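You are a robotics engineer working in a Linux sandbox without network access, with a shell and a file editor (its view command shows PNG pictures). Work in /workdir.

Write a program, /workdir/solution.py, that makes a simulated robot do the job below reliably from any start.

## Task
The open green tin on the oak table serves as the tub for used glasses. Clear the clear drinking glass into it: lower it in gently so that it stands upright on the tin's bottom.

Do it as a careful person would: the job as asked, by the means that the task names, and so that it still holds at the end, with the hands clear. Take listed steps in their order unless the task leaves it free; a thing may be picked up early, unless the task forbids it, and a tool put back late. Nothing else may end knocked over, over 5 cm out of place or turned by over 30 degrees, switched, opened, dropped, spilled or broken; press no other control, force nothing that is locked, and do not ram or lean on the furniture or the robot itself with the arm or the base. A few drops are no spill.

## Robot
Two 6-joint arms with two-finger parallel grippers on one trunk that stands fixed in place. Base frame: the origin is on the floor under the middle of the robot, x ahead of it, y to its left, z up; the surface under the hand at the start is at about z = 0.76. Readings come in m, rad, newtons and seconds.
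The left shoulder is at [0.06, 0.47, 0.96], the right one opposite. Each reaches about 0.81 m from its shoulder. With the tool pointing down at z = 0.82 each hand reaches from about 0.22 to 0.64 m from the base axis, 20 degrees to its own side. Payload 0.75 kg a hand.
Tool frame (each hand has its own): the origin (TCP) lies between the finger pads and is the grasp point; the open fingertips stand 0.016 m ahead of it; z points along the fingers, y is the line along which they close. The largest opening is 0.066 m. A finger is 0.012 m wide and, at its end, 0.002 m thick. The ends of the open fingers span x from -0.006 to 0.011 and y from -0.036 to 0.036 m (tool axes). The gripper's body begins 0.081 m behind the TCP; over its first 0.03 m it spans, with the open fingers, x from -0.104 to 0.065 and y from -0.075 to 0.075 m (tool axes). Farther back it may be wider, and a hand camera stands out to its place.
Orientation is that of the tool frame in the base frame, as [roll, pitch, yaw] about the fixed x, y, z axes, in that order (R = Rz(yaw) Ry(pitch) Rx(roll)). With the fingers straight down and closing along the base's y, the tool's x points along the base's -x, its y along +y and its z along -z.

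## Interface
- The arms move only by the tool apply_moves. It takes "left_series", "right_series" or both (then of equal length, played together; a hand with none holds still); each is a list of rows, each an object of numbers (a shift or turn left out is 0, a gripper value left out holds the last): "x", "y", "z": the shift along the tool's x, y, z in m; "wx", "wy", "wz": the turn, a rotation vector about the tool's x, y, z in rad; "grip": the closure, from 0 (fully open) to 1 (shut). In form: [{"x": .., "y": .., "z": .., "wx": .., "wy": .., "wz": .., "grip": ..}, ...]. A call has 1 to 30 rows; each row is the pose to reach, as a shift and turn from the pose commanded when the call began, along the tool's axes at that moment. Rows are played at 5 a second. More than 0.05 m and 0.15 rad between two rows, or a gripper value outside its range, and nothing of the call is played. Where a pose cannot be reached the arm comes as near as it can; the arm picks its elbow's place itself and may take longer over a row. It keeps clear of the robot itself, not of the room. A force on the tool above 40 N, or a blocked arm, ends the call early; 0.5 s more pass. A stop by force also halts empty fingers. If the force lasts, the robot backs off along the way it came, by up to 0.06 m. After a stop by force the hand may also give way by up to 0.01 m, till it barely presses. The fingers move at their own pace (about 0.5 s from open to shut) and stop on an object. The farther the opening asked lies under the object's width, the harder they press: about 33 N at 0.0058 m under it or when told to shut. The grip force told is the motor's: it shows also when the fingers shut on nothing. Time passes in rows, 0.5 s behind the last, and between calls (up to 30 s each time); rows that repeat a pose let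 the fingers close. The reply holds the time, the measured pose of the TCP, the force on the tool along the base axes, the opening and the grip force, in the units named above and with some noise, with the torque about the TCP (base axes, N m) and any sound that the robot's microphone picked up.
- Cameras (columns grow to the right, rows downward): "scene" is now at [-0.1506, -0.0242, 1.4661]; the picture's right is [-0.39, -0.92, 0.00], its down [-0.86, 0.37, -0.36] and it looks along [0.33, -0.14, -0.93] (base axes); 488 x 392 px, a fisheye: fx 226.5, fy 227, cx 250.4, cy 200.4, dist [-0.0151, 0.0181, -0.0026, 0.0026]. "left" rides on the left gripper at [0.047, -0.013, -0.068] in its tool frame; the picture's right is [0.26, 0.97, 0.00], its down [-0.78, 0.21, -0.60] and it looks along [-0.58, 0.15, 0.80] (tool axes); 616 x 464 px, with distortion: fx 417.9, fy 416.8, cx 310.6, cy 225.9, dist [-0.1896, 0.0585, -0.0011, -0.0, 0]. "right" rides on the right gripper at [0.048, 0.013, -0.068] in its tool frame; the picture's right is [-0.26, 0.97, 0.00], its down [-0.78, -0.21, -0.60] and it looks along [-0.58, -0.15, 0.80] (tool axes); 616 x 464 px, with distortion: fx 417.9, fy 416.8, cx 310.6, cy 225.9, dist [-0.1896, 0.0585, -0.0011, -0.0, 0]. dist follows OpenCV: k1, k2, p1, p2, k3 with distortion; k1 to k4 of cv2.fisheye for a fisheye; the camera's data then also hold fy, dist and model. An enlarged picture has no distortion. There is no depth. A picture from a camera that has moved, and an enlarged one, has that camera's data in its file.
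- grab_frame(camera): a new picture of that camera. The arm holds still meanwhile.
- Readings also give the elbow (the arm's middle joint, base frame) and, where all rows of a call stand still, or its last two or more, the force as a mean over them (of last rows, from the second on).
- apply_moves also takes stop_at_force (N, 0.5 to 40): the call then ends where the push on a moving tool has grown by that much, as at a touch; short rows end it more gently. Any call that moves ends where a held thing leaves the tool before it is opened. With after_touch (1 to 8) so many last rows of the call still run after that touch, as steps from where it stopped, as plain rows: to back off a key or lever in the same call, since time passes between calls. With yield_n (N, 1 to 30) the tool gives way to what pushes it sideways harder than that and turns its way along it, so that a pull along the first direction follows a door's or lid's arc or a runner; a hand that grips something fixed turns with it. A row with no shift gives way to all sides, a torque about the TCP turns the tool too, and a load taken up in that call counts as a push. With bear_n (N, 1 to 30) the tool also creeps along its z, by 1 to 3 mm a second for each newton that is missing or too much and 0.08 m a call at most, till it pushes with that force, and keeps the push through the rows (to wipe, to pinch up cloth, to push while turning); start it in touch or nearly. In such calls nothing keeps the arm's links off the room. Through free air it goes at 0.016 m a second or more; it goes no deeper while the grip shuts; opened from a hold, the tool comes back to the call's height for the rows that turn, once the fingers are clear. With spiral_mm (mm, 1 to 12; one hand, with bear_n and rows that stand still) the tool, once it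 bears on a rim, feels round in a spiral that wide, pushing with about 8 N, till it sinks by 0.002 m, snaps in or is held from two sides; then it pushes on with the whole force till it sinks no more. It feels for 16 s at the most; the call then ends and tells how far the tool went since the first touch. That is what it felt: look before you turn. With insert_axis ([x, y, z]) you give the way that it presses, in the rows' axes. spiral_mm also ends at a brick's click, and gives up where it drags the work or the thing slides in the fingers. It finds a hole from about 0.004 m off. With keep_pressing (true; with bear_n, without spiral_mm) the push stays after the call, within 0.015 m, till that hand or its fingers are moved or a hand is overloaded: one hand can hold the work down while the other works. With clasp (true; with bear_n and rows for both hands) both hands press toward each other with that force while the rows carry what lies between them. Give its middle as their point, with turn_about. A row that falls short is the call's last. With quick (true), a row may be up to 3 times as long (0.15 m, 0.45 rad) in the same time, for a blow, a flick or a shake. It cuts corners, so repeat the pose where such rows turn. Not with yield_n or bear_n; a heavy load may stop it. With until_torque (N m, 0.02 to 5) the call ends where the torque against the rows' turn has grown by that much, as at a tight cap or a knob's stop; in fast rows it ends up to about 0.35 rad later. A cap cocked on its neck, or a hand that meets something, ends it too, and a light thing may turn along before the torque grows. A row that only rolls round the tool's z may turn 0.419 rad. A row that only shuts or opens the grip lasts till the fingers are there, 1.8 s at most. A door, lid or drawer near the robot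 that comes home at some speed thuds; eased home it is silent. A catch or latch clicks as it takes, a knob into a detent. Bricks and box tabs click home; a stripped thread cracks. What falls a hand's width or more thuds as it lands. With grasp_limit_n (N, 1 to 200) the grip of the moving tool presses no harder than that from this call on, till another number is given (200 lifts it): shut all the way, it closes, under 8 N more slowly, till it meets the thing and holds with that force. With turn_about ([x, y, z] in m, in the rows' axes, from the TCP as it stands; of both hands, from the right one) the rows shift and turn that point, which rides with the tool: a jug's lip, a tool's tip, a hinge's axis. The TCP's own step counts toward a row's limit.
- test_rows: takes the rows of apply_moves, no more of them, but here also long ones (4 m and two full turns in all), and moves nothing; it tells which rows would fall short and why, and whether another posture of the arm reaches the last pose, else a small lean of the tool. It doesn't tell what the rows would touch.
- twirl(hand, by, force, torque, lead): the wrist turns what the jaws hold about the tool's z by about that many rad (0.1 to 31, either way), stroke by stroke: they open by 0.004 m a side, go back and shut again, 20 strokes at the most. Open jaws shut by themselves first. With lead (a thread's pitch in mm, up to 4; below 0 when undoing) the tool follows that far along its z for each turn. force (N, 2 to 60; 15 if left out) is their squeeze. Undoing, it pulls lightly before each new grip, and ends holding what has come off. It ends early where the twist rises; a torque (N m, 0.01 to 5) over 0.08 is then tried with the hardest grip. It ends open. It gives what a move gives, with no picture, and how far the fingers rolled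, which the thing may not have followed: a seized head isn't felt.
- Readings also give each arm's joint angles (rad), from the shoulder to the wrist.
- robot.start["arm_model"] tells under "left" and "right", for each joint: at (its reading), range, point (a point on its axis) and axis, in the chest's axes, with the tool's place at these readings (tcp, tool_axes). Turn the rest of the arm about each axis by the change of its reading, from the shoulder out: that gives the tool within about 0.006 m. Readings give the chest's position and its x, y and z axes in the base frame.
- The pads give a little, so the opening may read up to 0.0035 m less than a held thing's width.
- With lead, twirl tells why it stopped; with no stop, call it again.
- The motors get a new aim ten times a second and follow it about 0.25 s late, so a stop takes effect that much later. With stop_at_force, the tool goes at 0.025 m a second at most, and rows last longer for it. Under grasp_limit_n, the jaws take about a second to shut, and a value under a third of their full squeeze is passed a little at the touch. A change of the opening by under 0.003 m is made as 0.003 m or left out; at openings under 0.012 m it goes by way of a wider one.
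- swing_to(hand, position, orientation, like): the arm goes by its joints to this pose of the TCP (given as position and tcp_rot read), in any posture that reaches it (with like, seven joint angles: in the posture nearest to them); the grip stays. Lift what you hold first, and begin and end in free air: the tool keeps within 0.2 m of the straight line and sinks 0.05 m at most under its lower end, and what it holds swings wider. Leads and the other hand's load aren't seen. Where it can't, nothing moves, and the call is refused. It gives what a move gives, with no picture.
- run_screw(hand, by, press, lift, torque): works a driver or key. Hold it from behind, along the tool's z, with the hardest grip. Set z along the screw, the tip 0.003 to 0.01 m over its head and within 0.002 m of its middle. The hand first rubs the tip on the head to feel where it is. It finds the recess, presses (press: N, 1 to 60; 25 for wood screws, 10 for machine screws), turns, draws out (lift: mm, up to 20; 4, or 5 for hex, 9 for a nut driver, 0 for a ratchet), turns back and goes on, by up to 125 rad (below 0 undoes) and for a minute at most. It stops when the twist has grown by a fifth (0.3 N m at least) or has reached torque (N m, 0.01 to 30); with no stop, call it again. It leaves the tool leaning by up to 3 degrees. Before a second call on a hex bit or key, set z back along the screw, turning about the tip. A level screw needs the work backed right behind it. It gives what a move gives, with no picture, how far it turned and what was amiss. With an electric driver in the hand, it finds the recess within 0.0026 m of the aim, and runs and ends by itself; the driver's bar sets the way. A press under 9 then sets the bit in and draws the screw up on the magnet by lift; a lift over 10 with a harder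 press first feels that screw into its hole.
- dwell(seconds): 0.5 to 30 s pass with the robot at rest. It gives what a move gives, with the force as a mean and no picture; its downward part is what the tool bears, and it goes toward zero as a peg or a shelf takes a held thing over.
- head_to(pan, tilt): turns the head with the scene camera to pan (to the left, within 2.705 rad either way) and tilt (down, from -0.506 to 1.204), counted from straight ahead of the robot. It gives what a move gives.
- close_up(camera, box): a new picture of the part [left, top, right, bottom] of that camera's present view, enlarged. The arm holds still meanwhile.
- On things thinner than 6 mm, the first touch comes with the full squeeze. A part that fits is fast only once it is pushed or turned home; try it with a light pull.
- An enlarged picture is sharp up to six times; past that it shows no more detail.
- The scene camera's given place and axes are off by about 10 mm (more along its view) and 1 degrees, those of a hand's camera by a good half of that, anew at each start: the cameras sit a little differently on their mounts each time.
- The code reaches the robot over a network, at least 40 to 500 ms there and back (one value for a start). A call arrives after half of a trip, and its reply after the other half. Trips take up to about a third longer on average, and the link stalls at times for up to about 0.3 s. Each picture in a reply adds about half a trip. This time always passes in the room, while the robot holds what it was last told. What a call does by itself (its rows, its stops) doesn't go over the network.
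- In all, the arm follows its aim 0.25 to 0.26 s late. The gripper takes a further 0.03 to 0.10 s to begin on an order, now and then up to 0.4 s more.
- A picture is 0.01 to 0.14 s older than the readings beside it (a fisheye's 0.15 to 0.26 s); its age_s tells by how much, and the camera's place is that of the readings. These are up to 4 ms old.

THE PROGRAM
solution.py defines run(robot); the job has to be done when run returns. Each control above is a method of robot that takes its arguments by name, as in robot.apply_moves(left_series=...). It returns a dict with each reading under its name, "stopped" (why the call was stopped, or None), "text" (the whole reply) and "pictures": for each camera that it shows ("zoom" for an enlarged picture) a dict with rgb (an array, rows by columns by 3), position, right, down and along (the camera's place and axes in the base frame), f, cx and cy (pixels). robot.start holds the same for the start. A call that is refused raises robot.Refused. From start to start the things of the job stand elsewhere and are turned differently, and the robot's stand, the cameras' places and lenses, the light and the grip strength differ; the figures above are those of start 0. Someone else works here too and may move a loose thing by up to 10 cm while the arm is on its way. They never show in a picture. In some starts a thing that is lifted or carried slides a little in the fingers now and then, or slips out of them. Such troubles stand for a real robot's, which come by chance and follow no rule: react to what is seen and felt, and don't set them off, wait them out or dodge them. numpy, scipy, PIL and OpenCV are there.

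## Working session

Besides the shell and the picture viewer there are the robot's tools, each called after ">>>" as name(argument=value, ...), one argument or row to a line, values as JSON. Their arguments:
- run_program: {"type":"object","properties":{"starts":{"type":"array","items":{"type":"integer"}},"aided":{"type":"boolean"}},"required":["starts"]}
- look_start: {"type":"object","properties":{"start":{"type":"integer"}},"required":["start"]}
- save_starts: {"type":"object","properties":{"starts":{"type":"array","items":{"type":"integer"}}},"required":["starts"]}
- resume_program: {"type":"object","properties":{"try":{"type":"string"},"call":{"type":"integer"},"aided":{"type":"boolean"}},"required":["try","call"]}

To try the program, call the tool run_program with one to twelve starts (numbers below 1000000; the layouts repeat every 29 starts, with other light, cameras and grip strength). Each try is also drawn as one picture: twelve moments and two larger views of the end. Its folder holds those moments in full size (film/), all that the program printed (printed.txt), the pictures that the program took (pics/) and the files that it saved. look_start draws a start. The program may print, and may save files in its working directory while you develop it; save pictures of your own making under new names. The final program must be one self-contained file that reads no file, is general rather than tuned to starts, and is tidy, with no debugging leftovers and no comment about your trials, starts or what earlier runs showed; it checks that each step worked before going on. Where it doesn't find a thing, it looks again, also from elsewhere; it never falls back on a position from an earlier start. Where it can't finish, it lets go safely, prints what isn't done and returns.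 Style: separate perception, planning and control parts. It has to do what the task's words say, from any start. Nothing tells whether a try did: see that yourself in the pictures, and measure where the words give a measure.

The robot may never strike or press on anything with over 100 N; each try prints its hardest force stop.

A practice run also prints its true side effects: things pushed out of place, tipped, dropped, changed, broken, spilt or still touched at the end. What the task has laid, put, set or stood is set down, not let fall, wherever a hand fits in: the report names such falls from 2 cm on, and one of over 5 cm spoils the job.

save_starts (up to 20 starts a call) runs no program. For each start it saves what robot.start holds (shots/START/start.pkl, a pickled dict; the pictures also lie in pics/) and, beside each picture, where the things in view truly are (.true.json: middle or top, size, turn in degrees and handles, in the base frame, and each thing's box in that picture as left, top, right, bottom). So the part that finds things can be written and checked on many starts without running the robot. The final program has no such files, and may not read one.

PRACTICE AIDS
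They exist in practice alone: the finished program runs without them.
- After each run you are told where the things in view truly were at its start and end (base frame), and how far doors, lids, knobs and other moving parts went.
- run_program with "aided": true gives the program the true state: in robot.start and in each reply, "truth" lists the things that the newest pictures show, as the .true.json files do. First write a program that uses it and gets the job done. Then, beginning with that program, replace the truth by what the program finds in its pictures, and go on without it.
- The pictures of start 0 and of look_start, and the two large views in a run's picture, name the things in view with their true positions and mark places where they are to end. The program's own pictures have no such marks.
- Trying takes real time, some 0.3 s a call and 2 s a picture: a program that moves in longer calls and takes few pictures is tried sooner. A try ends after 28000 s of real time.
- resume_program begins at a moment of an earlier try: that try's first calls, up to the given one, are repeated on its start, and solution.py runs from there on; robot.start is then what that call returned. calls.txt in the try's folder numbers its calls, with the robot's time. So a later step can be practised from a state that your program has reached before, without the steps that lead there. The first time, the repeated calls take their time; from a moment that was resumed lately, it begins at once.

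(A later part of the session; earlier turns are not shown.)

View /workdir/view/a.png

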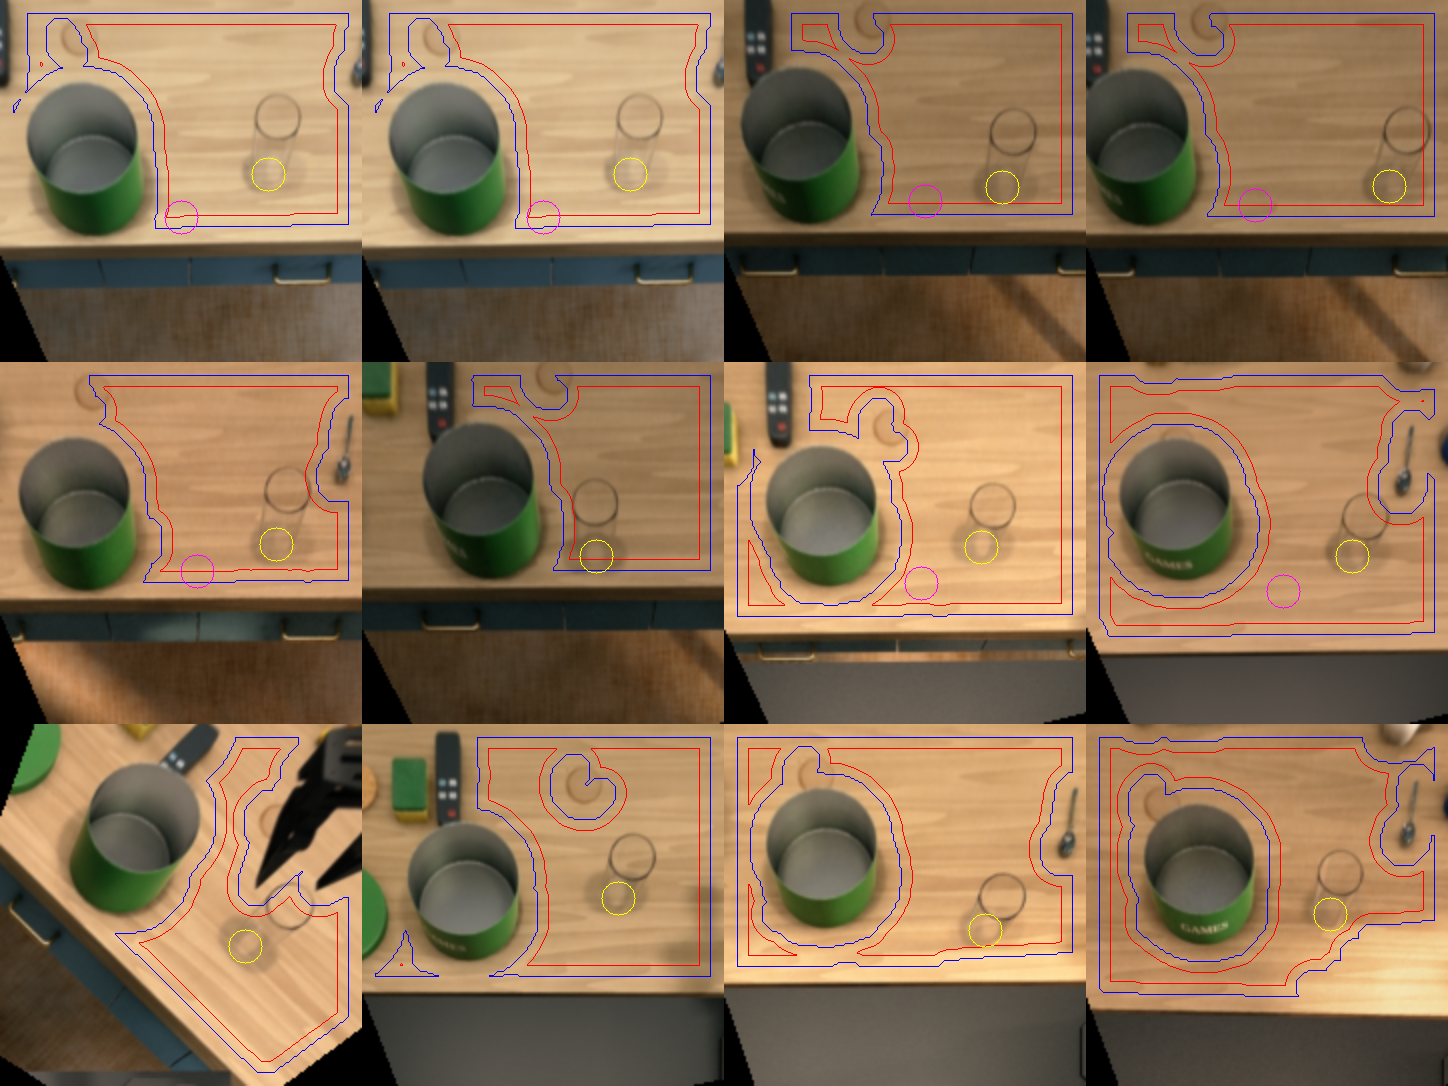

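```bash
cd /workdir && ls && cat build.sh && wc -l src/*.py && cat src/a_head.py src/b_perception.py
```

```text
__pycache__
build.sh
exp_main.py
held.py
kin.py
lib_exp.py
mont.py
off1.py
off2.py
off3.py
pics
pinch.py
rect.py
runs
sheet.py
shots
sol.py
solution.py
src
src_v1
start0
summ.py
tab.py
tips0.py
tips1.py
tips2.py
tips3.py
view
#!/bin/bash
cat src/a_head.py src/b_perception.py src/c_planning.py src/d_control.py > solution.py
cp solution.py sol.py
[ "$1" = dev ] && cat src/z_debug.py >> solution.py
python3 -m py_compile solution.py && echo built
   66 src/a_head.py
  275 src/b_perception.py
  256 src/c_planning.py
  412 src/d_control.py
   63 src/z_debug.py
 1072 total
"""Stand the clear drinking glass upright in the open green tin.

The glass is wider than the jaws, so it is pinched by its wall, one finger
inside and one outside. The scene camera finds glass, tin and free table; the
hand cameras, calibrated on their own fingertips, give the exact places. Where
no arm has a good hold at both ends, the glass is first set down on the table
where the other arm can take it.
"""
from collections import Counter
from dataclasses import dataclass, replace

import cv2
import numpy as np
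from scipy import ndimage
from scipy.optimize import least_squares
from scipy.spatial.transform import Rotation

# The things (m).
TABLE_Z = 0.76
GLASS_HEIGHT = 0.092
GLASS_RADIUS = 0.040
RIM_RADIUS = 0.038          # to the middle of the wall, which shows as a dark ring
RIM_Z = TABLE_Z + GLASS_HEIGHT
TIN_HEIGHT = 0.085
TIN_RADIUS = 0.098
TIN_FLOOR = 0.004

# The robot (m).
SHOULDERS = {"left": np.array([0.06, 0.47, 0.96]), "right": np.array([0.06, -0.47, 0.96])}
UPPER_ARM, FOREARM, HAND_LENGTH = 0.306, 0.300, 0.200
STAND_FRONT = 0.22          # low fingers have to keep ahead of this x
FULL_OPENING = 0.066
PAD_X = 0.0025              # the pads' middle, along the tool's x
TIP_Z = 0.0165              # the fingertips, along the tool's z

UP = np.array([0.0, 0.0, 1.0])


def unit(vector):
    return vector / np.linalg.norm(vector, axis=-1, keepdims=True)


def level(vector):
    """The horizontal part of a vector."""
    return np.asarray(vector) * [1.0, 1.0, 0.0]


def apart(a, b):
    """The horizontal distance between points."""
    return np.linalg.norm(level(np.asarray(a) - b), axis=-1)


def at_height(point, z):
    return level(point) + z * UP


def bearing(angle):
    """Horizontal unit vectors at these angles from the base's x."""
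    return np.stack([np.cos(angle), np.sin(angle), np.zeros_like(angle)], axis=-1)


def turn_between(a, b):
    """The smallest rotation that takes the unit vector a to b."""
    return Rotation.align_vectors([b], [a])[0].as_matrix()


# ---------------------------------------------------------------- perception

class View:
    """A picture with its camera; shift corrects the camera's given place."""

    def __init__(self, picture, shift=0.0):
        self.data = picture
        self.position = np.asarray(picture["position"], float) + shift
        self.axes = np.array([picture["right"], picture["down"], picture["along"]], float)
        self.rgb = cv2.GaussianBlur(np.asarray(picture["rgb"], np.float32), (0, 0), 0.6)
        total = self.rgb.sum(axis=2) + 24.0
        red, green, blue = np.moveaxis(self.rgb, 2, 0) / total
        self.brightness = np.log(total)
        self.greenness = green - np.maximum(red, blue)
        self.yellowness = (red + green) / 2 - blue
        self.redness = red - green

    def project(self, points):
        """The pixels (column, row) of points; far outside for those out of sight."""
        x, y, z = np.moveaxis((points - self.position) @ self.axes.T, -1, 0)
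        model, k = self.data.get("model"), self.data.get("dist")
        off_axis = np.hypot(x, y) + 1e-9
        angle = np.arctan2(off_axis, z)
        if model == "fisheye":
            scale = angle * np.polyval([k[3], k[2], k[1], k[0], 1.0], angle ** 2) / off_axis
            a, b = x * scale, y * scale
            hidden = angle > 1.5
        else:
            a, b = x / np.maximum(z, 1e-6), y / np.maximum(z, 1e-6)
            hidden = angle > 1.35
            if model is not None:
                r2 = a * a + b * b
                scale = np.polyval([k[4], k[1], k[0], 1.0], r2)
                a, b = (a * scale + 2 * k[2] * a * b + k[3] * (r2 + 2 * a * a),
                        b * scale + 2 * k[3] * a * b + k[2] * (r2 + 2 * b * b))
                hidden = angle > 1.0
        pixels = np.stack([self.data["cx"] + self.data["f"] * a,
                           self.data["cy"] + self.data.get("fy", self.data["f"]) * b], axis=-1)
        return np.where(hidden[..., None], -1e4, pixels)

    @staticmethod
    def sample(image, pixels):
        """The image's values at the pixels; NaN outside."""
        return ndimage.map_coordinates(image, [pixels[..., 1], pixels[..., 0]], order=1, cval=np.nan)

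    def onto(self, point, z):
        """Where the line of sight through a point has the height z."""
        sight = point - self.position
        return self.position + sight * (z - self.position[2]) / sight[2]

    def pixels_per_metre(self, point):
        step = 0.001 * unit(np.cross(point - self.position, UP))
        return np.linalg.norm(self.project(point + step) - self.project(point)) / 0.001

    def rectify(self, image, grid):
        """The image as seen on a level grid of points."""
        cell = np.linalg.norm(grid[1, 0] - grid[0, 0])
        blur = 0.4 * cell * self.pixels_per_metre(grid[len(grid) // 2, grid.shape[1] // 2])
        if blur > 0.5:
            image = cv2.GaussianBlur(image, (0, 0), min(blur, 3.0))
        return self.sample(image, self.project(grid))


@dataclass
class Circle:
    centre: np.ndarray
    normal: np.ndarray
    support: float          # the share of the circle that the picture confirms


def level_grid(centre, half, cell):
    steps = np.arange(-half, half + cell / 2, cell)
    x, y = np.meshgrid(steps, steps, indexing="ij")
    return np.dstack([x, y, np.zeros_like(x)]) + centre


def peaks(score, spacing, count):
    """The indices of the highest local maxima of a map."""
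    found = np.argwhere((score == ndimage.maximum_filter(score, spacing)) & (score > 0))
    return [tuple(index) for index in found[np.argsort(-score[tuple(found.T)])[:count]]]


def dark_line(view, pixels, step, scale):
    """Along each profile, how much darker a rim-wide band is than both its sides."""
    band = 0.0026 * scale / step
    profile = ndimage.gaussian_filter1d(view.sample(view.brightness, pixels), max(0.3 * band, 0.5), axis=1)
    side = int(round(band + 1.2 / step))
    padded = np.pad(profile, ((0, 0), (side, side)), constant_values=np.nan)
    return (np.minimum(padded[:, :-2 * side], padded[:, 2 * side:]) - profile) / 0.09


def grey_to_colour(view, pixels, step, scale):
    """Along each profile, the step from the tin's grey inside to its paint or the oak."""
    profile = view.sample(view.yellowness, pixels)
    return ndimage.gaussian_filter1d(profile, 1.2 / step, axis=1, order=1) * (3.0 / step) / 0.03


def fit_circle(view, detector, centre, radius, windows, tilt_sigma):
    """Fit a nearly level circle of known radius to where the detector exceeds 1."""
    spokes = bearing(np.linspace(0, 2 * np.pi, 90, endpoint=False))
    tangents = np.cross(UP, spokes)
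    prior = np.array([0.05, 0.05, 0.03, tilt_sigma, tilt_sigma])
    step = 0.5

    def outline(change, turned=0.0):
        tilt = Rotation.from_rotvec([change[3], change[4], 0.0])
        return view.project(centre + change[:3] + radius * tilt.apply(spokes + turned * tangents))

    change = np.zeros(5)
    for window in windows:
        pixels = outline(change)
        along = outline(change, 0.01) - pixels
        outward = np.stack([along[:, 1], -along[:, 0]], axis=1)
        outward /= np.linalg.norm(outward, axis=1, keepdims=True) + 1e-9
        outward *= np.sign(np.median(np.sum(outward * (pixels - view.project(centre + change[:3])), axis=1)))
        scale = np.clip(view.pixels_per_metre(centre + change[:3]), 100.0, 8000.0)
        width = max(window * scale, 1.5)
        offsets = np.arange(-1, 1, step / (width + 0.006 * scale + 6)) * (width + 0.006 * scale + 6)
        response = np.nan_to_num(detector(view, pixels[:, None] + offsets[:, None] * outward[:, None], step, scale))
        response[:, np.abs(offsets) > width] = 0.0
        is_peak = (response == ndimage.maximum_filter1d(response, 3, axis=1)) & (response > 1.0)
        is_peak &= np.abs(offsets) < width - step
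        merit = is_peak * np.sqrt(np.abs(response)) * (1.0 - 0.5 * (offsets / width) ** 2)
        seen = is_peak.any(axis=1)
        if seen.sum() < 15:
            return None
        marks = pixels + offsets[merit.argmax(axis=1), None] * outward

        def misses(change):
            return np.sum((outline(change) - marks) * outward, axis=1)[seen]

        def residuals(change):
            spread = max(0.2 * width, 0.5)
            miss = misses(change) / spread
            return np.r_[np.sign(miss) * np.sqrt(np.log1p(miss ** 2)), change / prior]

        change = least_squares(residuals, change, x_scale=prior).x
    support = np.sum(np.abs(misses(change)) < max(0.0008 * scale, 1.0)) / len(spokes)
    normal = Rotation.from_rotvec([change[3], change[4], 0.0]).apply(UP)
    return Circle(centre + change[:3], normal, support)


def ring_candidates(view, around, half, count):
    """Places at the height of 'around' where a dark ring of the rim's size may lie."""
    cell, side = 0.002, 2.4
    grid = level_grid(around, half + 1.3 * RIM_RADIUS, cell)
    flat = view.rectify(view.brightness, grid).astype(np.float32)
    radii = RIM_RADIUS / cell * np.arange(0.84, 1.2, 0.05)
    votes = np.zeros((len(radii),) + flat.shape, np.float32)

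    def shifted(image, by, fill):
        matrix = np.float32([[1, 0, by[1]], [0, 1, by[0]]])
        return cv2.warpAffine(image, matrix, image.shape[::-1], borderValue=fill)

    for way in bearing(np.linspace(0, np.pi, 18, endpoint=False)):
        ridge = np.minimum(shifted(flat, side * way, np.nan), shifted(flat, -side * way, np.nan)) - flat
        ridge = cv2.dilate(np.clip(np.nan_to_num(ridge) - 0.02, 0.0, 0.12), np.ones((3, 3)))
        ridge -= cv2.blur(ridge, (15, 15))
        for vote, radius in zip(votes, radii):
            vote += shifted(ridge, radius * way, 0.0) + shifted(ridge, -radius * way, 0.0)
    places = []
    for index in peaks(votes.max(axis=0), 15, count):
        size = radii[votes[(slice(None),) + index].argmax()] * cell / RIM_RADIUS
        places.append(view.position + (grid[index] - view.position) / size)
    return places


def find_rims(view, around, half, tilt_sigma):
    """The dark rings near 'around' that may be the rim of the upright glass, best first."""
    rims = [fit_circle(view, dark_line, place, RIM_RADIUS, (0.007, 0.005, 0.003, 0.002), tilt_sigma)
            for place in ring_candidates(view, around, half, 4)]
    return sorted((rim for rim in rims if rim and rim.support > 0.5), key=lambda rim: -rim.support)


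def tin_candidates(view, around, half, cell):
    """Places where a green wall stands below a grey opening of the tin's size."""
    grid = level_grid(around, half, cell)
    green = np.clip((view.greenness - 0.03) / 0.03, 0.0, 1.0)
    grey = (1.0 - green) * np.clip((0.085 - view.yellowness) / 0.03, 0.0, 1.0)
    toward = level(view.position - grid)
    facing = np.arctan2(toward[..., 1], toward[..., 0])

    def share(image, angles, radii, depths):
        return np.mean([np.nan_to_num(view.sample(image, view.project(grid + r * bearing(facing + a) - d * UP)))
                        for a in angles for r in radii for d in depths], axis=0)

    all_round = np.linspace(0, 2 * np.pi, 10, endpoint=False)
    wall = share(green, np.linspace(-0.9, 0.9, 7), [TIN_RADIUS], TIN_HEIGHT * np.array([0.2, 0.5, 0.8]))
    opening = share(grey, all_round, TIN_RADIUS * np.array([0.5, 0.9]), [0.0])
    beyond = share(grey, all_round, [1.15 * TIN_RADIUS], [0.0])
    score = np.sqrt(wall) * opening * (1.0 - 0.5 * beyond)
    return [grid[index] for index in peaks(score, int(0.1 / cell), 2) if score[index] > 0.2]


def fit_tin(view, place, tilt_sigma):
    """The tin's rim, starting from a place within about 2 cm of it."""
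    rim = fit_circle(view, grey_to_colour, place, TIN_RADIUS, (0.025, 0.015, 0.008, 0.004, 0.003), tilt_sigma)
    return rim if rim and rim.support > 0.4 else None


def finger_outline():
    """Points on the open fingers' outline in the tool frame, and their edges' directions."""
    far, near = (np.array([PAD_X + x, FULL_OPENING / 2, TIP_Z]) for x in (-0.005, 0.005))
    back = near + [0.0, 0.001, 0.0]
    corners = [(far + 0.025 * np.array([-0.17, 0.0, -1.0]), far), (far, near),
               (back, back + 0.017 * np.array([0.247, 0.30, -1.0]))]
    shares = np.linspace(0.1, 0.9, 8)[:, None]
    points = np.vstack([a + shares * (b - a) for a, b in corners])
    edges = np.repeat([unit(b - a) for a, b in corners], len(shares), axis=0)
    return np.vstack([points, points * [1, -1, 1]]), np.vstack([edges, -edges * [1, -1, 1]])


def camera_offset(view, pose):
    """Where a hand camera truly sits against its given place (tool axes), from its open fingers.

    Returns the offset and how clearly the fingers showed (0 to 1).
    """
    points, edges = finger_outline()
    points = pose.position + points @ pose.rotation.T
    along = view.project(points + 0.001 * edges @ pose.rotation.T) - view.project(points)
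    outward = unit(np.stack([along[:, 1], -along[:, 0]], axis=1))
    offset = np.zeros(3)
    for cell, reach, margin in ((0.0015, 12, 5.0), (0.0004, 5, 1.5)):
        steps = np.arange(-reach, reach + 1) * cell
        trials = offset + np.stack(np.meshgrid(steps, steps, 1.6 * steps), axis=-1).reshape(-1, 3) @ view.axes
        pixels = view.project(points - trials[:, None])
        inside, outside = (view.sample(view.brightness, pixels + way * margin * outward) for way in (-1, 1))
        contrast = np.clip(np.nan_to_num(outside - inside) / 0.8, 0.0, 1.0).mean(axis=1)
        offset = trials[contrast >= 0.99 * contrast.max()].mean(axis=0)
    return pose.rotation.T @ offset, contrast.max()


def straighten(circle, pose):
    """Correct a level circle seen by a hand for that hand's unread tilt.

    Returns the circle's centre, and the rotation from true to read orientations.
    """
    misread = turn_between(UP, circle.normal)
    return pose.position + misread.T @ (circle.centre - pose.position), misread


@dataclass
class TableMap:
    points: np.ndarray      # a level grid on the table top
    clearance: np.ndarray   # each point's distance to the nearest edge or thing

    def at(self, places):
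        cell = self.points[1, 0, 0] - self.points[0, 0, 0]
        index = (places - self.points[0, 0])[..., :2] / cell
        return ndimage.map_coordinates(self.clearance, np.moveaxis(index, -1, 0), order=1)


def map_table(view, around, glass):
    """The bare stretch of table top on which the glass stands."""
    cell = 0.004
    grid = level_grid(at_height(around, TABLE_Z), 0.36, cell)
    light, yellow, red = (view.rectify(image, grid) for image in (view.brightness, view.yellowness, view.redness))
    with np.errstate(invalid="ignore"):
        oak = (apart(grid, glass) < 0.13) & (yellow > 0.04) & (red > 0.01)
        if not oak.any():
            return TableMap(grid, np.zeros(oak.shape))
        smooth = np.hypot(*np.gradient(light)) < np.where(apart(grid, glass) < 0.075, 0.2, 0.09)   # its shadow
        bare = ((np.abs(yellow - np.median(yellow[oak])) < 0.055) & (np.abs(red - np.median(red[oak])) < 0.035)
                & (light > np.median(light[oak]) - 0.7) & smooth)
    for height in np.linspace(0.0, GLASS_HEIGHT, 8):
        behind = view.onto(at_height(glass, TABLE_Z + height), TABLE_Z)
        bare |= apart(grid, behind) < GLASS_RADIUS * (1.0 + 0.5 * height / GLASS_HEIGHT)
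    specks, count = ndimage.label(~bare, np.ones((3, 3)))
    bare |= (np.bincount(specks.ravel(), minlength=count + 1) < 12)[specks]
    clearance = ndimage.distance_transform_edt(np.pad(bare, 1))[1:-1, 1:-1] * cell - cell / 2
    parts, _ = ndimage.label(clearance > 0.025)
    own = parts.flat[apart(grid, glass).argmin()]
    return TableMap(grid, np.where((parts == own) & (own > 0), clearance, 0.0))
```

```bash
cd /workdir && cat src/c_planning.py
```

```text
# ------------------------------------------------------------------ planning

# A nearly straight arm reads its joints' friction as a force that trips the force stop.
PICK_STRETCH = 0.574        # shoulder to wrist, at most, while lifting the glass
FULL_STRETCH = 0.585        # and at other times
SPARE_LEAN = np.radians(8.0)    # how far hand and glass may be tilted to gain reach
LEANS = np.radians(np.arange(0.0, 57.6, 2.5))
WALL_ROLL = np.radians(5.0)     # the wall's taper, and the droop of the hanging glass
TIN_LIFT = TIN_HEIGHT + 0.04    # how high the glass is carried over the tin's rim
TABLE_LIFT = 0.04               # and over bare table


@dataclass
class Pose:
    position: np.ndarray
    rotation: np.ndarray

    def shifted(self, by):
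        return Pose(self.position + by, self.rotation)

    def turned(self, rotation_vector):
        return Pose(self.position, Rotation.from_rotvec(rotation_vector).as_matrix() @ self.rotation)

    @property
    def wrist(self):
        return self.position - HAND_LENGTH * self.rotation[:, 2]


def tool_rotation(heading, lean, roll=0.0):
    """Fingers down, their tips leaning toward the heading, closing across it."""
    ahead = bearing(heading)
    z = np.sin(lean) * ahead - np.cos(lean) * UP
    y = np.cross(UP, ahead)
    return Rotation.from_rotvec(roll * ahead).as_matrix() @ np.column_stack([np.cross(y, z), y, z])


def heading_to(hand, point):
    offset = point - SHOULDERS[hand]
    return np.arctan2(offset[1], offset[0])


def nearest_shoulder(points):
    """The horizontal distance to it."""
    return np.min([apart(points, shoulder) for shoulder in SHOULDERS.values()], axis=0)


def stretch(hand, pose):
    return np.linalg.norm(pose.wrist - SHOULDERS[hand])


def stretch_cost(distance, limit, spare):
    """Slight near the limit, clear within the spare reach beyond it, and steep past that."""
    beyond = distance - limit
    return (0.3 * np.clip(1.0 + beyond / 0.03, 0.0, 1.0) ** 2 + 40.0 * np.clip(beyond, 0.0, spare)
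            + 200.0 * np.maximum(beyond - spare, 0.0))


def wrist_bend(hand, pose):
    """The sine of the angle by which the tool points below the forearm; the wrist flips at 0."""
    span = pose.wrist - SHOULDERS[hand]
    length = np.linalg.norm(span)
    cosine = (FOREARM ** 2 + length ** 2 - UPPER_ARM ** 2) / (2 * FOREARM * length)
    slope = np.arcsin(span[2] / length) - np.arccos(np.clip(cosine, -1.0, 1.0))
    return pose.rotation[:, 2] @ (np.sin(slope) * unit(level(span)) - np.cos(slope) * UP)


def within_reach(hand, pose, limit, skew):
    """The pose, leant forward a little and then drawn toward the shoulder, as far as the arm needs."""
    axis = unit(np.cross(pose.position - SHOULDERS[hand], UP))
    for lean in np.linspace(0.0, SPARE_LEAN, 17):
        leant = pose.turned(lean * axis)
        span = Pose(leant.position, leant.rotation @ skew).wrist - SHOULDERS[hand]
        if np.linalg.norm(span) <= limit:
            return leant
    excess = np.linalg.norm(level(span)) - np.sqrt(max(limit ** 2 - span[2] ** 2, 0.01))
    return leant.shifted(-excess * unit(level(span)))


def rest_pose(hand, inward):
    """Drawn in and raised, with the arm turned toward the robot's middle by that angle."""
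    heading = -inward * np.sign(SHOULDERS[hand][1])
    return Pose(SHOULDERS[hand] + 0.22 * bearing(heading) + 0.14 * UP, tool_rotation(heading, 0.0))


def looking_pose(hand, point, distance, least_lean):
    """A pose from which the hand's camera sees the point between the fingertips."""
    camera = np.array([0.047, -0.013 * np.sign(SHOULDERS[hand][1]), -0.068])
    target = camera + distance * unit(np.array([0.012, 0.0, TIP_Z]) - camera)
    for lean in np.linspace(least_lean, np.radians(40.0), 9):
        rotation = tool_rotation(heading_to(hand, point), lean)
        pose = Pose(point - rotation @ target, rotation)
        if stretch(hand, pose) < PICK_STRETCH - 0.015:
            break
    return pose


@dataclass
class Hold:
    """A pinch of the glass's wall, on its left (side 1) or right (-1) as seen along the heading.

    Leaning the hand in the plane of the wall adds reach, but the finger then meets the rim
    sooner, so the pinch is shallower.
    """
    hand: str
    lean: float
    side: int
    skew: np.ndarray        # the hand's read orientation, in its true axes

    def by_lean(self, degrees, values):
        return np.interp(np.degrees(self.lean), degrees, values)

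    @property
    def depth(self):
        return self.by_lean([0, 20, 30, 40, 50, 60], [0.036, 0.028, 0.018, 0.011, 0.005, 0.001])

    @property
    def tin_setback(self):
        """How far short of the tin's middle the glass goes, to keep the camera off the tin's rim."""
        return self.by_lean([20, 45], [0.0, 0.025])

    def outward(self, heading):
        """From the glass's middle toward the pinch."""
        return self.side * np.cross(UP, bearing(heading))

    def pose(self, rim, heading):
        """The tool's pose when it pinches the glass whose rim has its middle at 'rim'."""
        rotation = tool_rotation(heading, self.lean, -self.side * WALL_ROLL)
        pinch = (rim + self.by_lean([0, 50], [0.0365, 0.0345]) * self.outward(heading)
                 + self.by_lean([20, 50], [0.001, 0.003]) * bearing(heading) - self.depth * UP)
        return Pose(pinch - PAD_X * rotation[:, 0], rotation)

    def pose_in_tin(self, tin, heading):
        place = tin - self.tin_setback * bearing(heading) - 0.005 * self.outward(heading)
        return self.pose(at_height(place, RIM_Z + TIN_FLOOR), heading)

    def approach(self, heading):
        """From the pinch to where the fingertips stand clear above the rim."""
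        rise = self.depth + TIP_Z * np.cos(self.lean) + 0.022
        return rise * UP - self.by_lean([0, 50], [0.014, 0.03]) * bearing(heading)

    def near_look(self, rim, heading):
        """Just above the glass, and upright enough to see into it."""
        hold = replace(self, lean=min(self.lean, np.radians(33.0)))
        return hold.pose(rim, heading).shifted(hold.approach(heading) - 0.02 * hold.outward(heading))

    def wrist(self, pose):
        """Where the arm's readings will put the wrist."""
        return Pose(pose.position, pose.rotation @ self.skew).wrist

    def strain(self, distance, placing):
        """The cost of a stretch of the arm; in placing, the spare lean may add to its reach."""
        if placing:
            return stretch_cost(distance, FULL_STRETCH - 0.005, HAND_LENGTH * np.cos(self.lean) * SPARE_LEAN)
        return stretch_cost(distance, PICK_STRETCH, 0.0)

    def reach_cost(self, places, placing, lift=0.0, setback=0.0):
        """The strain of holding the glass over these places, at the best heading."""
        shoulder = SHOULDERS[self.hand]
        wrist = self.wrist(self.pose(np.array([-setback, 0.0, RIM_Z + lift]), 0.0))
        across = np.maximum(apart(places, shoulder) - np.linalg.norm(level(wrist)), 0.0)
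        return self.strain(np.hypot(across, wrist[2] - shoulder[2]), placing)

    def placing_cost(self, places, into_tin):
        if into_tin:
            return self.reach_cost(places, True, TIN_LIFT, self.tin_setback)
        return self.reach_cost(places, True, 0.015)

    @property
    def effort(self):
        return 1.0 + (self.lean / np.radians(35.0)) ** 3

    def refined(self, skew, rim, target, into_tin):
        """The hold with the lean that suits what its own hand has seen."""
        holds = [replace(self, lean=lean, skew=skew) for lean in LEANS]
        return min(holds, key=lambda hold: hold.effort + 2.0 * hold.reach_cost(rim, False)
                   + hold.placing_cost(target, into_tin))

    def crowding(self, pose, place, tin):
        """The cost of the low parts of the open hand coming near the tin's wall or the robot's stand."""
        parts = [[PAD_X, self.side * (FULL_OPENING / 2 + 0.01), 0.0], [PAD_X, -self.side * FULL_OPENING / 2, 0.0]]
        if self.lean > np.radians(33.0) and not in_tin(place, tin):
            parts.append([0.058, 0.0, -0.072])
        parts = pose.position + np.array(parts) @ pose.rotation.T
        to_tin = (apart(parts, tin) - TIN_RADIUS) * (-1.0 if in_tin(place, tin) else 1.0)
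        return 60.0 * (max(0.025 - to_tin.min(), 0.0) + max(STAND_FRONT - parts[:, 0].min(), 0.0))

    def best_heading(self, place, tin, placing):
        """The cost and heading that suit the arm best for taking or setting down the glass at a place."""
        options = []
        for turn in np.radians(np.arange(-90.0, 90.1, 3.0)):
            heading = heading_to(self.hand, place) + turn
            if placing and in_tin(place, tin):
                pose, cost = self.pose_in_tin(tin, heading).shifted(TIN_LIFT * UP), 0.0
            else:
                pose = self.pose(at_height(place, RIM_Z), heading)
                cost = self.crowding(pose, place, tin)
            cost += self.strain(np.linalg.norm(self.wrist(pose) - SHOULDERS[self.hand]), placing)
            options.append((cost + 0.1 * turn ** 2 + 10.0 * max(0.3 - wrist_bend(self.hand, pose), 0.0), heading))
        return min(options)


@dataclass
class Leg:
    """One carry of the glass: into the tin, or to a spot on the table for another hold."""
    hold: Hold
    spot: np.ndarray        # None for the tin
    last_hand: str          # the hand that will reach into the tin
    feasible: bool


def in_tin(place, tin):
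    return apart(place, tin) < TIN_RADIUS


def relay_spots(table, glass, tin):
    """Free spots on the table that the glass can reach at a low height, and a cost for tight ones."""
    spots, room = table.points[::2, ::2].reshape(-1, 3), table.clearance[::2, ::2].ravel()
    free = (room > 0.048) & (spots[:, 0] > STAND_FRONT + 0.07) & (not in_tin(glass, tin))
    spots, room = spots[free], room[free]
    for share in np.linspace(0.2, 1.0, 9):
        on_way = glass + share * level(spots - glass)
        clear = (table.at(on_way) > 0.04) & (apart(on_way, tin) > TIN_RADIUS + GLASS_RADIUS + 0.03)
        clear |= (apart(on_way, glass) < 0.04) & (share < 1.0)
        spots, room = spots[clear], room[clear]
    return spots, 0.6 * (np.maximum(0.11 - room, 0.0) / 0.06) ** 2 + 0.3 * apart(spots, glass)


def plan_leg(glass, tin, table, failed):
    """The first leg of the easiest way into the tin; 'failed' counts fruitless tries by hand and side."""
    holds = [Hold(hand, lean, 1, np.eye(3)) for hand in SHOULDERS for lean in LEANS]
    effort = np.array([hold.effort + 0.3 * (failed[hold.hand, 1] + failed[hold.hand, -1]) for hold in holds])
    picking = effort + [hold.reach_cost(glass, False) for hold in holds]
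    placing = np.array([hold.placing_cost(tin, True) for hold in holds])
    direct = picking + placing
    cost, hold, spot, last = direct.min(), holds[direct.argmin()], None, holds[direct.argmin()]

    spots, tightness = relay_spots(table, glass, tin)
    if len(spots):
        first = picking[:, None] + [hold.placing_cost(spots, False) for hold in holds]
        second = (effort + placing)[:, None] + [hold.reach_cost(spots, False) for hold in holds]
        total = first.min(axis=0) + second.min(axis=0) + tightness
        best = total.argmin()
        if total[best] < cost:
            cost, spot = total[best], spots[best]
            hold, last = holds[first[:, best].argmin()], holds[second[:, best].argmin()]

    def side_cost(side):
        """A glass swings toward the pinch if it comes loose, so the side away from the table's edge is better."""
        option = replace(hold, side=side)
        taking, heading = option.best_heading(glass, tin, False)
        leaving, _ = option.best_heading(tin if spot is None else spot, tin, True)
        return taking + leaving - 0.2 * option.outward(heading) @ unit(level(glass)) + failed[hold.hand, side]

    return Leg(replace(hold, side=min((1, -1), key=side_cost)), spot, last.hand, cost < 24.0)
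```

```bash
cd /workdir && cat src/d_control.py
```

```text
# ------------------------------------------------------------------- control

class Setback(Exception):
    """A step did not work out; the job goes on from a fresh look."""


class Link:
    """The robot's calls, and its newest readings."""

    def __init__(self, robot):
        self.robot = robot
        self.readings = robot.start

    def call(self, name, **arguments):
        try:
            reply = getattr(self.robot, name)(**arguments)
        except self.robot.Refused as refusal:
            raise Setback(f"{name} was refused: {refusal}") from refusal
        if "time_s" in reply:
            self.readings = reply
        return reply

    def picture(self, camera):
        return self.call("grab_frame", camera=camera)["pictures"][camera]


class Arm:
    """One arm. Its joints are soft, so every move is reckoned from the measured pose."""

    TOUCH = 4.0             # N beyond the friction, at which a lowered glass stands
    OBSTACLE = 11.0         # N, more than the friction ever reads

    def __init__(self, link, hand):
        self.link, self.hand = link, hand
        self.skew = np.eye(3)               # the read orientation, in the true tool axes
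        self.camera_offset = np.zeros(3)
        self.fingers_seen = 0.35            # how clearly they showed for that offset

    def reading(self, name):
        return self.link.readings[f"{self.hand}_{name}"]

    @property
    def pose(self):
        return Pose(np.array(self.reading("position")),
                    Rotation.from_euler("xyz", self.reading("tcp_rot")).as_matrix())

    @property
    def true_pose(self):
        return Pose(self.pose.position, self.pose.rotation @ self.skew.T)

    @property
    def pinching(self):
        return 0.001 < self.reading("finger_gap") < 0.016 and self.reading("grip_force") > 5.0

    @property
    def bearing_down(self):
        """The force with which the arm presses down, taken across its length, where friction shows least."""
        span = self.pose.wrist - SHOULDERS[self.hand]
        across = unit(np.cross(np.cross(span, UP), span))
        return across @ self.reading("contact_force")

    def reachable(self, pose, limit=FULL_STRETCH):
        return within_reach(self.hand, pose, limit, self.skew)

    def play(self, rows):
        """Returns why the rows were stopped, if they were."""
        laden = self.pinching and "grip" not in rows[-1]
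        stopped = self.link.call("apply_moves", **{f"{self.hand}_series": rows})["stopped"]
        if laden and not self.pinching:
            raise Setback("the glass slipped out of the fingers")
        return stopped

    def set_opening(self, *openings, shift=np.zeros(3)):
        row = dict(zip("xyz", map(float, self.pose.rotation.T @ shift)))
        self.play([{**row, "grip": 1.0 - opening / FULL_OPENING} for opening in openings])

    def error(self, goal):
        """The shift and turn that are missing to the goal, in the tool's axes."""
        now = self.pose
        turn = Rotation.from_matrix(now.rotation.T @ goal.rotation @ self.skew).as_rotvec()
        return now.rotation.T @ (goal.position - now.position), turn

    def step(self, goal, speed):
        """One eased, straight move; returns why it was stopped, if it was."""
        shift, turn = self.error(goal)
        count = int(np.clip(np.ceil(1.5 * max(np.linalg.norm(shift) / (0.2 * speed),
                                              np.linalg.norm(turn) / 0.12)), 1, 30))
        shares = np.arange(1, count + 1) / count
        names = ("x", "y", "z", "wx", "wy", "wz")
        return self.play([dict(zip(names, map(float, np.r_[shift, turn] * share)))
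                          for share in shares ** 2 * (3 - 2 * shares)])

    def move(self, goal, speed, tolerance):
        """Move, and make up for what the joints lag, till the tool is at the goal or as near as it reaches."""
        goal = self.reachable(goal)
        for _ in range(5):
            stopped = self.step(goal, speed)
            shift, turn = self.error(goal)
            if np.linalg.norm(shift) < tolerance and np.linalg.norm(turn) < 0.015 + 3.0 * tolerance:
                return
            if stopped and stretch(self.hand, self.pose) < PICK_STRETCH - 0.02:
                raise Setback(f"the {self.hand} arm was stopped: {stopped}")
            if self.bearing_down > self.OBSTACLE and goal.position[2] < self.pose.position[2]:
                break
        if np.linalg.norm(shift) > tolerance + 0.006:
            raise Setback(f"the {self.hand} arm does not get to its goal")

    def rise_to(self, z):
        if self.pose.position[2] < z - 0.015:
            now = self.true_pose
            self.move(Pose(at_height(now.position, z), now.rotation), 0.12, 0.015)

    def lower_to_touch(self, goal):
        """Lower the glass in shrinking steps till something bears it; returns the height left to the goal."""
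        friction = [3.0]
        for _ in range(60):
            before = self.pose.position[2]
            left = before - goal.position[2]
            limit = np.interp(left, [0.01, 0.025], [np.median(friction) + self.TOUCH, self.OBSTACLE])
            if left < -0.02 or self.bearing_down > limit:
                break
            drop = float(np.clip(0.22 * left, 0.003, 0.016))
            self.step(self.reachable(Pose(at_height(goal.position, before - drop), goal.rotation)), 0.04)
            if before - self.pose.position[2] > 0.7 * drop and self.bearing_down > 0.0:
                friction.append(self.bearing_down)
        return self.pose.position[2] - goal.position[2]

    def view(self):
        """A picture from the hand's camera, whose place is calibrated on the open fingers."""
        picture = self.link.picture(self.hand)
        if self.reading("finger_gap") > FULL_OPENING - 0.001:
            offset, clarity = camera_offset(View(picture), self.pose)
            if clarity > self.fingers_seen:
                self.camera_offset, self.fingers_seen = offset, clarity
        return View(picture, self.pose.rotation @ self.camera_offset)

    def locate(self, circles, z):
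        """The middle of the first circle that lies level at about that height, else None.

        The circle also tells how the hand truly leans.
        """
        for circle in filter(None, circles):
            centre, misread = straighten(circle, self.pose)
            if abs(centre[2] - z) < 0.025 and circle.normal[2] > np.cos(np.radians(12.0)):
                self.skew = self.pose.rotation.T @ misread @ self.pose.rotation
                return centre
        return None


class Head:
    """The scene camera; shift brings what it sees in line with what the hands see."""

    def __init__(self, link):
        self.link = link
        self.shift = np.zeros(3)
        self.picture = link.readings["pictures"]["scene"]

    def turn(self, pan, tilt):
        self.link.call("head_to", pan=float(pan), tilt=float(tilt))
        self.picture = self.link.picture("scene")

    def face(self, point):
        sight = point - self.picture["position"]
        self.turn(np.arctan2(sight[1], sight[0]), np.arctan2(-sight[2], np.linalg.norm(level(sight))))

    def close_up(self, point, half):
        """An enlarged view of the surroundings of a point, or None if that is out of sight."""
        wide = View(self.picture, self.shift)
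        size = np.array(wide.rgb.shape[1::-1])
        middle = wide.project(point)
        if np.any(middle < 20) or np.any(middle > size - 20):
            return None
        reach = np.clip(half * wide.pixels_per_metre(point), 38, 120)
        box = np.r_[np.maximum(middle - reach, 0), np.minimum(middle + reach, size - 1)]
        reply = self.link.call("close_up", camera="scene", box=[int(edge) for edge in box])
        return View(reply["pictures"]["zoom"], self.shift)

    def tin_near(self, place, set_height=False):
        """The middle of the tin's rim; with set_height, its known height corrects the camera's."""
        view = self.close_up(place, 0.22)
        for candidate in tin_candidates(view, place, 0.14, 0.007) if view else []:
            rim = fit_tin(view, candidate, 0.015)
            if rim and abs(rim.centre[2] - place[2]) < 0.06:
                if set_height:
                    self.shift[2] += place[2] - rim.centre[2]
                    return at_height(rim.centre, place[2])
                return view.onto(rim.centre, place[2])
        return None

    def find_tin(self, pans):
        for pan in pans:
            self.turn(pan, 0.8)
            middle = np.array([0.3, 0.0, TABLE_Z + TIN_HEIGHT])
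            for candidate in tin_candidates(View(self.picture, self.shift), middle, 1.1, 0.016):
                self.face(candidate)
                tin = self.tin_near(candidate, set_height=True)
                if tin is not None:
                    return tin
        return None

    def glass_near(self, place, half):
        view = self.close_up(place, half + 0.06)
        for rim in find_rims(view, place, half + 0.04, 0.015) if view else []:
            if rim.support > 0.55 and abs(rim.centre[2] - RIM_Z) < 0.035:
                return view.onto(rim.centre, RIM_Z)
        return None

    def find_glass(self, tin, likely):
        """Search where it is likely to be, then all within the arms' reach, outward from the tin."""
        tiles = level_grid(at_height(tin, RIM_Z) + [0.0, 0.15, 0.0], 1.5, 0.3).reshape(-1, 3)
        tiles = tiles[(nearest_shoulder(tiles) < 0.95) & (tiles[:, 0] > 0.0)]
        tiles = sorted(tiles, key=lambda tile: apart(tile, tin))
        for tile in ([] if likely is None else [at_height(likely, RIM_Z)]) + tiles:
            glass = self.glass_near(tile, 0.18)
            if glass is not None and nearest_shoulder(glass) < 0.8:
                return glass
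        return None


class Job:
    ROUNDS = 10
    TRAVEL_Z = 0.99

    def __init__(self, robot):
        link = Link(robot)
        self.arms = {hand: Arm(link, hand) for hand in SHOULDERS}
        self.head = Head(link)
        self.tin = self.glass = None
        self.aligned_to = None      # the hand by which the scene camera was last aligned
        self.pickup = None          # the pose in which the held glass was taken, and the way out of it
        self.last_try = None        # the last hold, and where the glass stood for it
        self.failed = Counter()     # fruitless tries, by hand and side
        self.lowered = False        # whether the last try set the glass down in the tin

    def do(self):
        """Work in rounds, each from a fresh look. Returns what is not done, or None."""
        trouble = "the glass is still outside the tin"
        for rounds_left in range(self.ROUNDS, -1, -1):
            try:
                self.survey()
                if in_tin(self.glass, self.tin) and (self.lowered or not rounds_left):
                    return None if self.lowered else "the glass fell into the tin"
                if rounds_left:
                    self.carry_once()
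            except Setback as setback:
                trouble = str(setback)
                print(f"Setback: {trouble}.")
                self.let_go()
        return trouble

    def rest(self, inward=0.0):
        for hand, arm in self.arms.items():
            goal = rest_pose(hand, inward)
            if np.linalg.norm(arm.pose.position - goal.position) > 0.04:
                arm.rise_to(self.TRAVEL_Z)
                arm.move(goal, 0.24, 0.03)
            if arm.reading("finger_gap") < FULL_OPENING - 0.002:
                arm.set_opening(FULL_OPENING)

    def survey(self):
        """Find tin and glass with the scene camera, moving head and arms where they are hidden."""
        for inward, pans in ((0.0, (0.0,)), (1.3, (0.0, 0.8, -0.8)), (-0.5, (0.0, 0.8, -0.8))):
            self.rest(inward)
            tin = None if self.tin is None else self.head.tin_near(self.tin)
            if tin is None:
                tin, self.aligned_to = self.head.find_tin(pans), None
            self.tin = tin
            glass = None if tin is None else self.head.find_glass(tin, self.glass)
            if glass is not None:
                self.glass = glass
                return
        raise Setback("the tin is not to be seen" if self.tin is None else "no upright glass is to be seen")

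    def plan(self):
        middle = at_height((self.glass + self.tin) / 2, TABLE_Z)
        view = self.head.close_up(middle, 0.38) or View(self.head.picture, self.head.shift)
        return plan_leg(self.glass, self.tin, map_table(view, middle, self.glass), self.failed)

    def carry_once(self):
        if self.last_try and apart(self.last_try[1], self.glass) < 0.03:
            self.failed[self.last_try[0].hand, self.last_try[0].side] += 1
        self.last_try, self.lowered = None, False
        leg = self.plan()
        if self.aligned_to != leg.last_hand:
            self.align_head(self.arms[leg.last_hand])
            self.survey()
            leg = self.plan()
        if not leg.feasible:
            raise Setback("the glass or the tin is out of the arms' reach")
        self.last_try = leg.hold, self.glass
        hold, rim = self.pick(leg)
        if leg.spot is None:
            self.put_in_tin(hold, rim)
        else:
            self.put_on_table(hold, rim, leg.spot)

    def align_head(self, arm):
        """See the tin with a hand and with the scene camera at once, and remove the difference."""
        arm.move(looking_pose(arm.hand, self.tin, 0.34, np.radians(20.0)), 0.24, 0.02)
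        view = arm.view()
        rims = (fit_tin(view, place, 0.08) for place in tin_candidates(view, self.tin, 0.16, 0.007))
        by_hand = arm.locate(rims, self.tin[2])
        by_head = self.head.tin_near(self.tin)
        if by_hand is None or by_head is None or apart(by_hand, by_head) > 0.09:
            raise Setback("the hand and the scene camera do not see the tin alike")
        self.head.shift += level(by_hand - by_head)
        self.tin, self.aligned_to = by_head + level(by_hand - by_head), arm.hand

    def see_rim(self, arm, expected, half):
        rim = arm.locate(find_rims(arm.view(), expected, half, 0.08), RIM_Z)
        if rim is None or apart(rim, expected) > 0.045:
            raise Setback("the glass is no longer where it was seen")
        return rim + 0.001 * UP

    def pick(self, leg):
        """Pinch the glass; returns the hold taken and where the rim was."""
        arm = self.arms[leg.hold.hand]

        def suit(rim):
            target = self.tin if leg.spot is None else rim + leg.spot - self.glass
            hold = leg.hold.refined(arm.skew, rim, target, leg.spot is None)
            return hold, hold.best_heading(rim, self.tin, False)[1]

        arm.move(looking_pose(arm.hand, self.glass, 0.23, max(leg.hold.lean - 0.4, 0.0)), 0.24, 0.02)
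        rim = self.see_rim(arm, self.glass, 0.12)
        hold, heading = suit(rim)
        for _ in range(3):
            arm.move(hold.near_look(rim, heading), 0.12, 0.005)
            before, rim = rim, self.see_rim(arm, rim, 0.06)
            hold, heading = suit(rim)
            if np.linalg.norm(rim - before) < 0.01:
                break
        pinch, way_in = hold.pose(rim, heading), hold.approach(heading)
        arm.move(pinch.shifted(way_in), 0.08, 0.006)
        arm.move(pinch.shifted(0.4 * way_in), 0.06, 0.004)
        arm.move(pinch, 0.04, 0.0025)
        arm.set_opening(0.03, 0.016, 0.0)
        if not arm.pinching:
            raise Setback("the fingers missed the glass's wall")
        self.pickup = pinch, way_in
        return hold, rim

    def lift(self, arm, height):
        for rise in sorted({TABLE_LIFT, height}):
            arm.move(arm.reachable(self.pickup[0].shifted(rise * UP), PICK_STRETCH), 0.08, 0.008)

    def put_on_table(self, hold, rim, spot):
        """Carry the glass toward the spot, as far as the arm reaches, and set it down."""
        arm, way = self.arms[hold.hand], level(spot - self.glass)
        for share in np.linspace(1.0, 0.0, 41):
            heading = hold.best_heading(rim + share * way, self.tin, True)[1]
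            goal = hold.pose(rim + share * way, heading)
            if apart(arm.reachable(goal).position, goal.position) < 0.002:
                break
        self.lift(arm, TABLE_LIFT)
        arm.move(goal.shifted(TABLE_LIFT * UP), 0.1, 0.006)
        self.set_down(arm, goal, hold.approach(heading))
        self.glass = self.glass + share * way

    def put_in_tin(self, hold, rim):
        arm = self.arms[hold.hand]
        misread_height = rim[2] - RIM_Z - TIN_FLOOR * in_tin(self.glass, self.tin)
        self.lift(arm, TIN_LIFT)
        seen = self.head.tin_near(self.tin)
        for _ in range(3):
            if seen is None:
                break
            self.tin = seen
            heading = hold.best_heading(self.tin, self.tin, True)[1]
            goal = hold.pose_in_tin(self.tin, heading).shifted(misread_height * UP)
            above = arm.reachable(goal.shifted((TIN_LIFT - TIN_FLOOR) * UP))
            if apart(above.position, goal.position) + hold.tin_setback > 0.035:
                raise Setback("the tin is out of this hold's reach")
            arm.move(above, 0.12, 0.006)
            seen = self.head.tin_near(self.tin)
            if seen is not None and apart(seen, self.tin) < 0.015:
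                self.set_down(arm, goal, hold.approach(heading))
                self.glass = self.tin
                return
        raise Setback("the tin is not to be seen where it was")

    def set_down(self, arm, goal, way_out):
        """Lower the glass till it stands, open, and draw the fingers out of it."""
        if arm.lower_to_touch(goal) > 0.05:
            raise Setback("the glass met something on its way down")
        self.pickup, self.lowered = None, in_tin(goal.position, self.tin)
        arm.set_opening(0.014, 0.042, shift=0.005 * UP)
        arm.move(arm.true_pose.shifted(way_out + 0.01 * UP), 0.06, 0.012)

    def let_go(self):
        """Stand a glass that is still held back where it was taken, and free the fingers."""
        for arm in self.arms.values():
            try:
                if arm.pinching and self.pickup:
                    pinch, way_out = self.pickup
                    if apart(arm.pose.position, pinch.position) > 0.03:
                        high = pinch.shifted(TIN_LIFT * UP)
                        arm.rise_to(high.position[2])
                        arm.move(high, 0.1, 0.008)
                    self.set_down(arm, pinch, way_out)
                elif arm.reading("finger_gap") < 0.03:
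                    arm.set_opening(0.042)
            except Setback as setback:
                print(f"While letting go: {setback}.")


def run(robot):
    undone = Job(robot).do()
    if undone:
        print(f"Not done: the glass was not lowered to stand in the tin ({undone}).")
    else:
        print("Done: the glass stands upright in the tin.")
```

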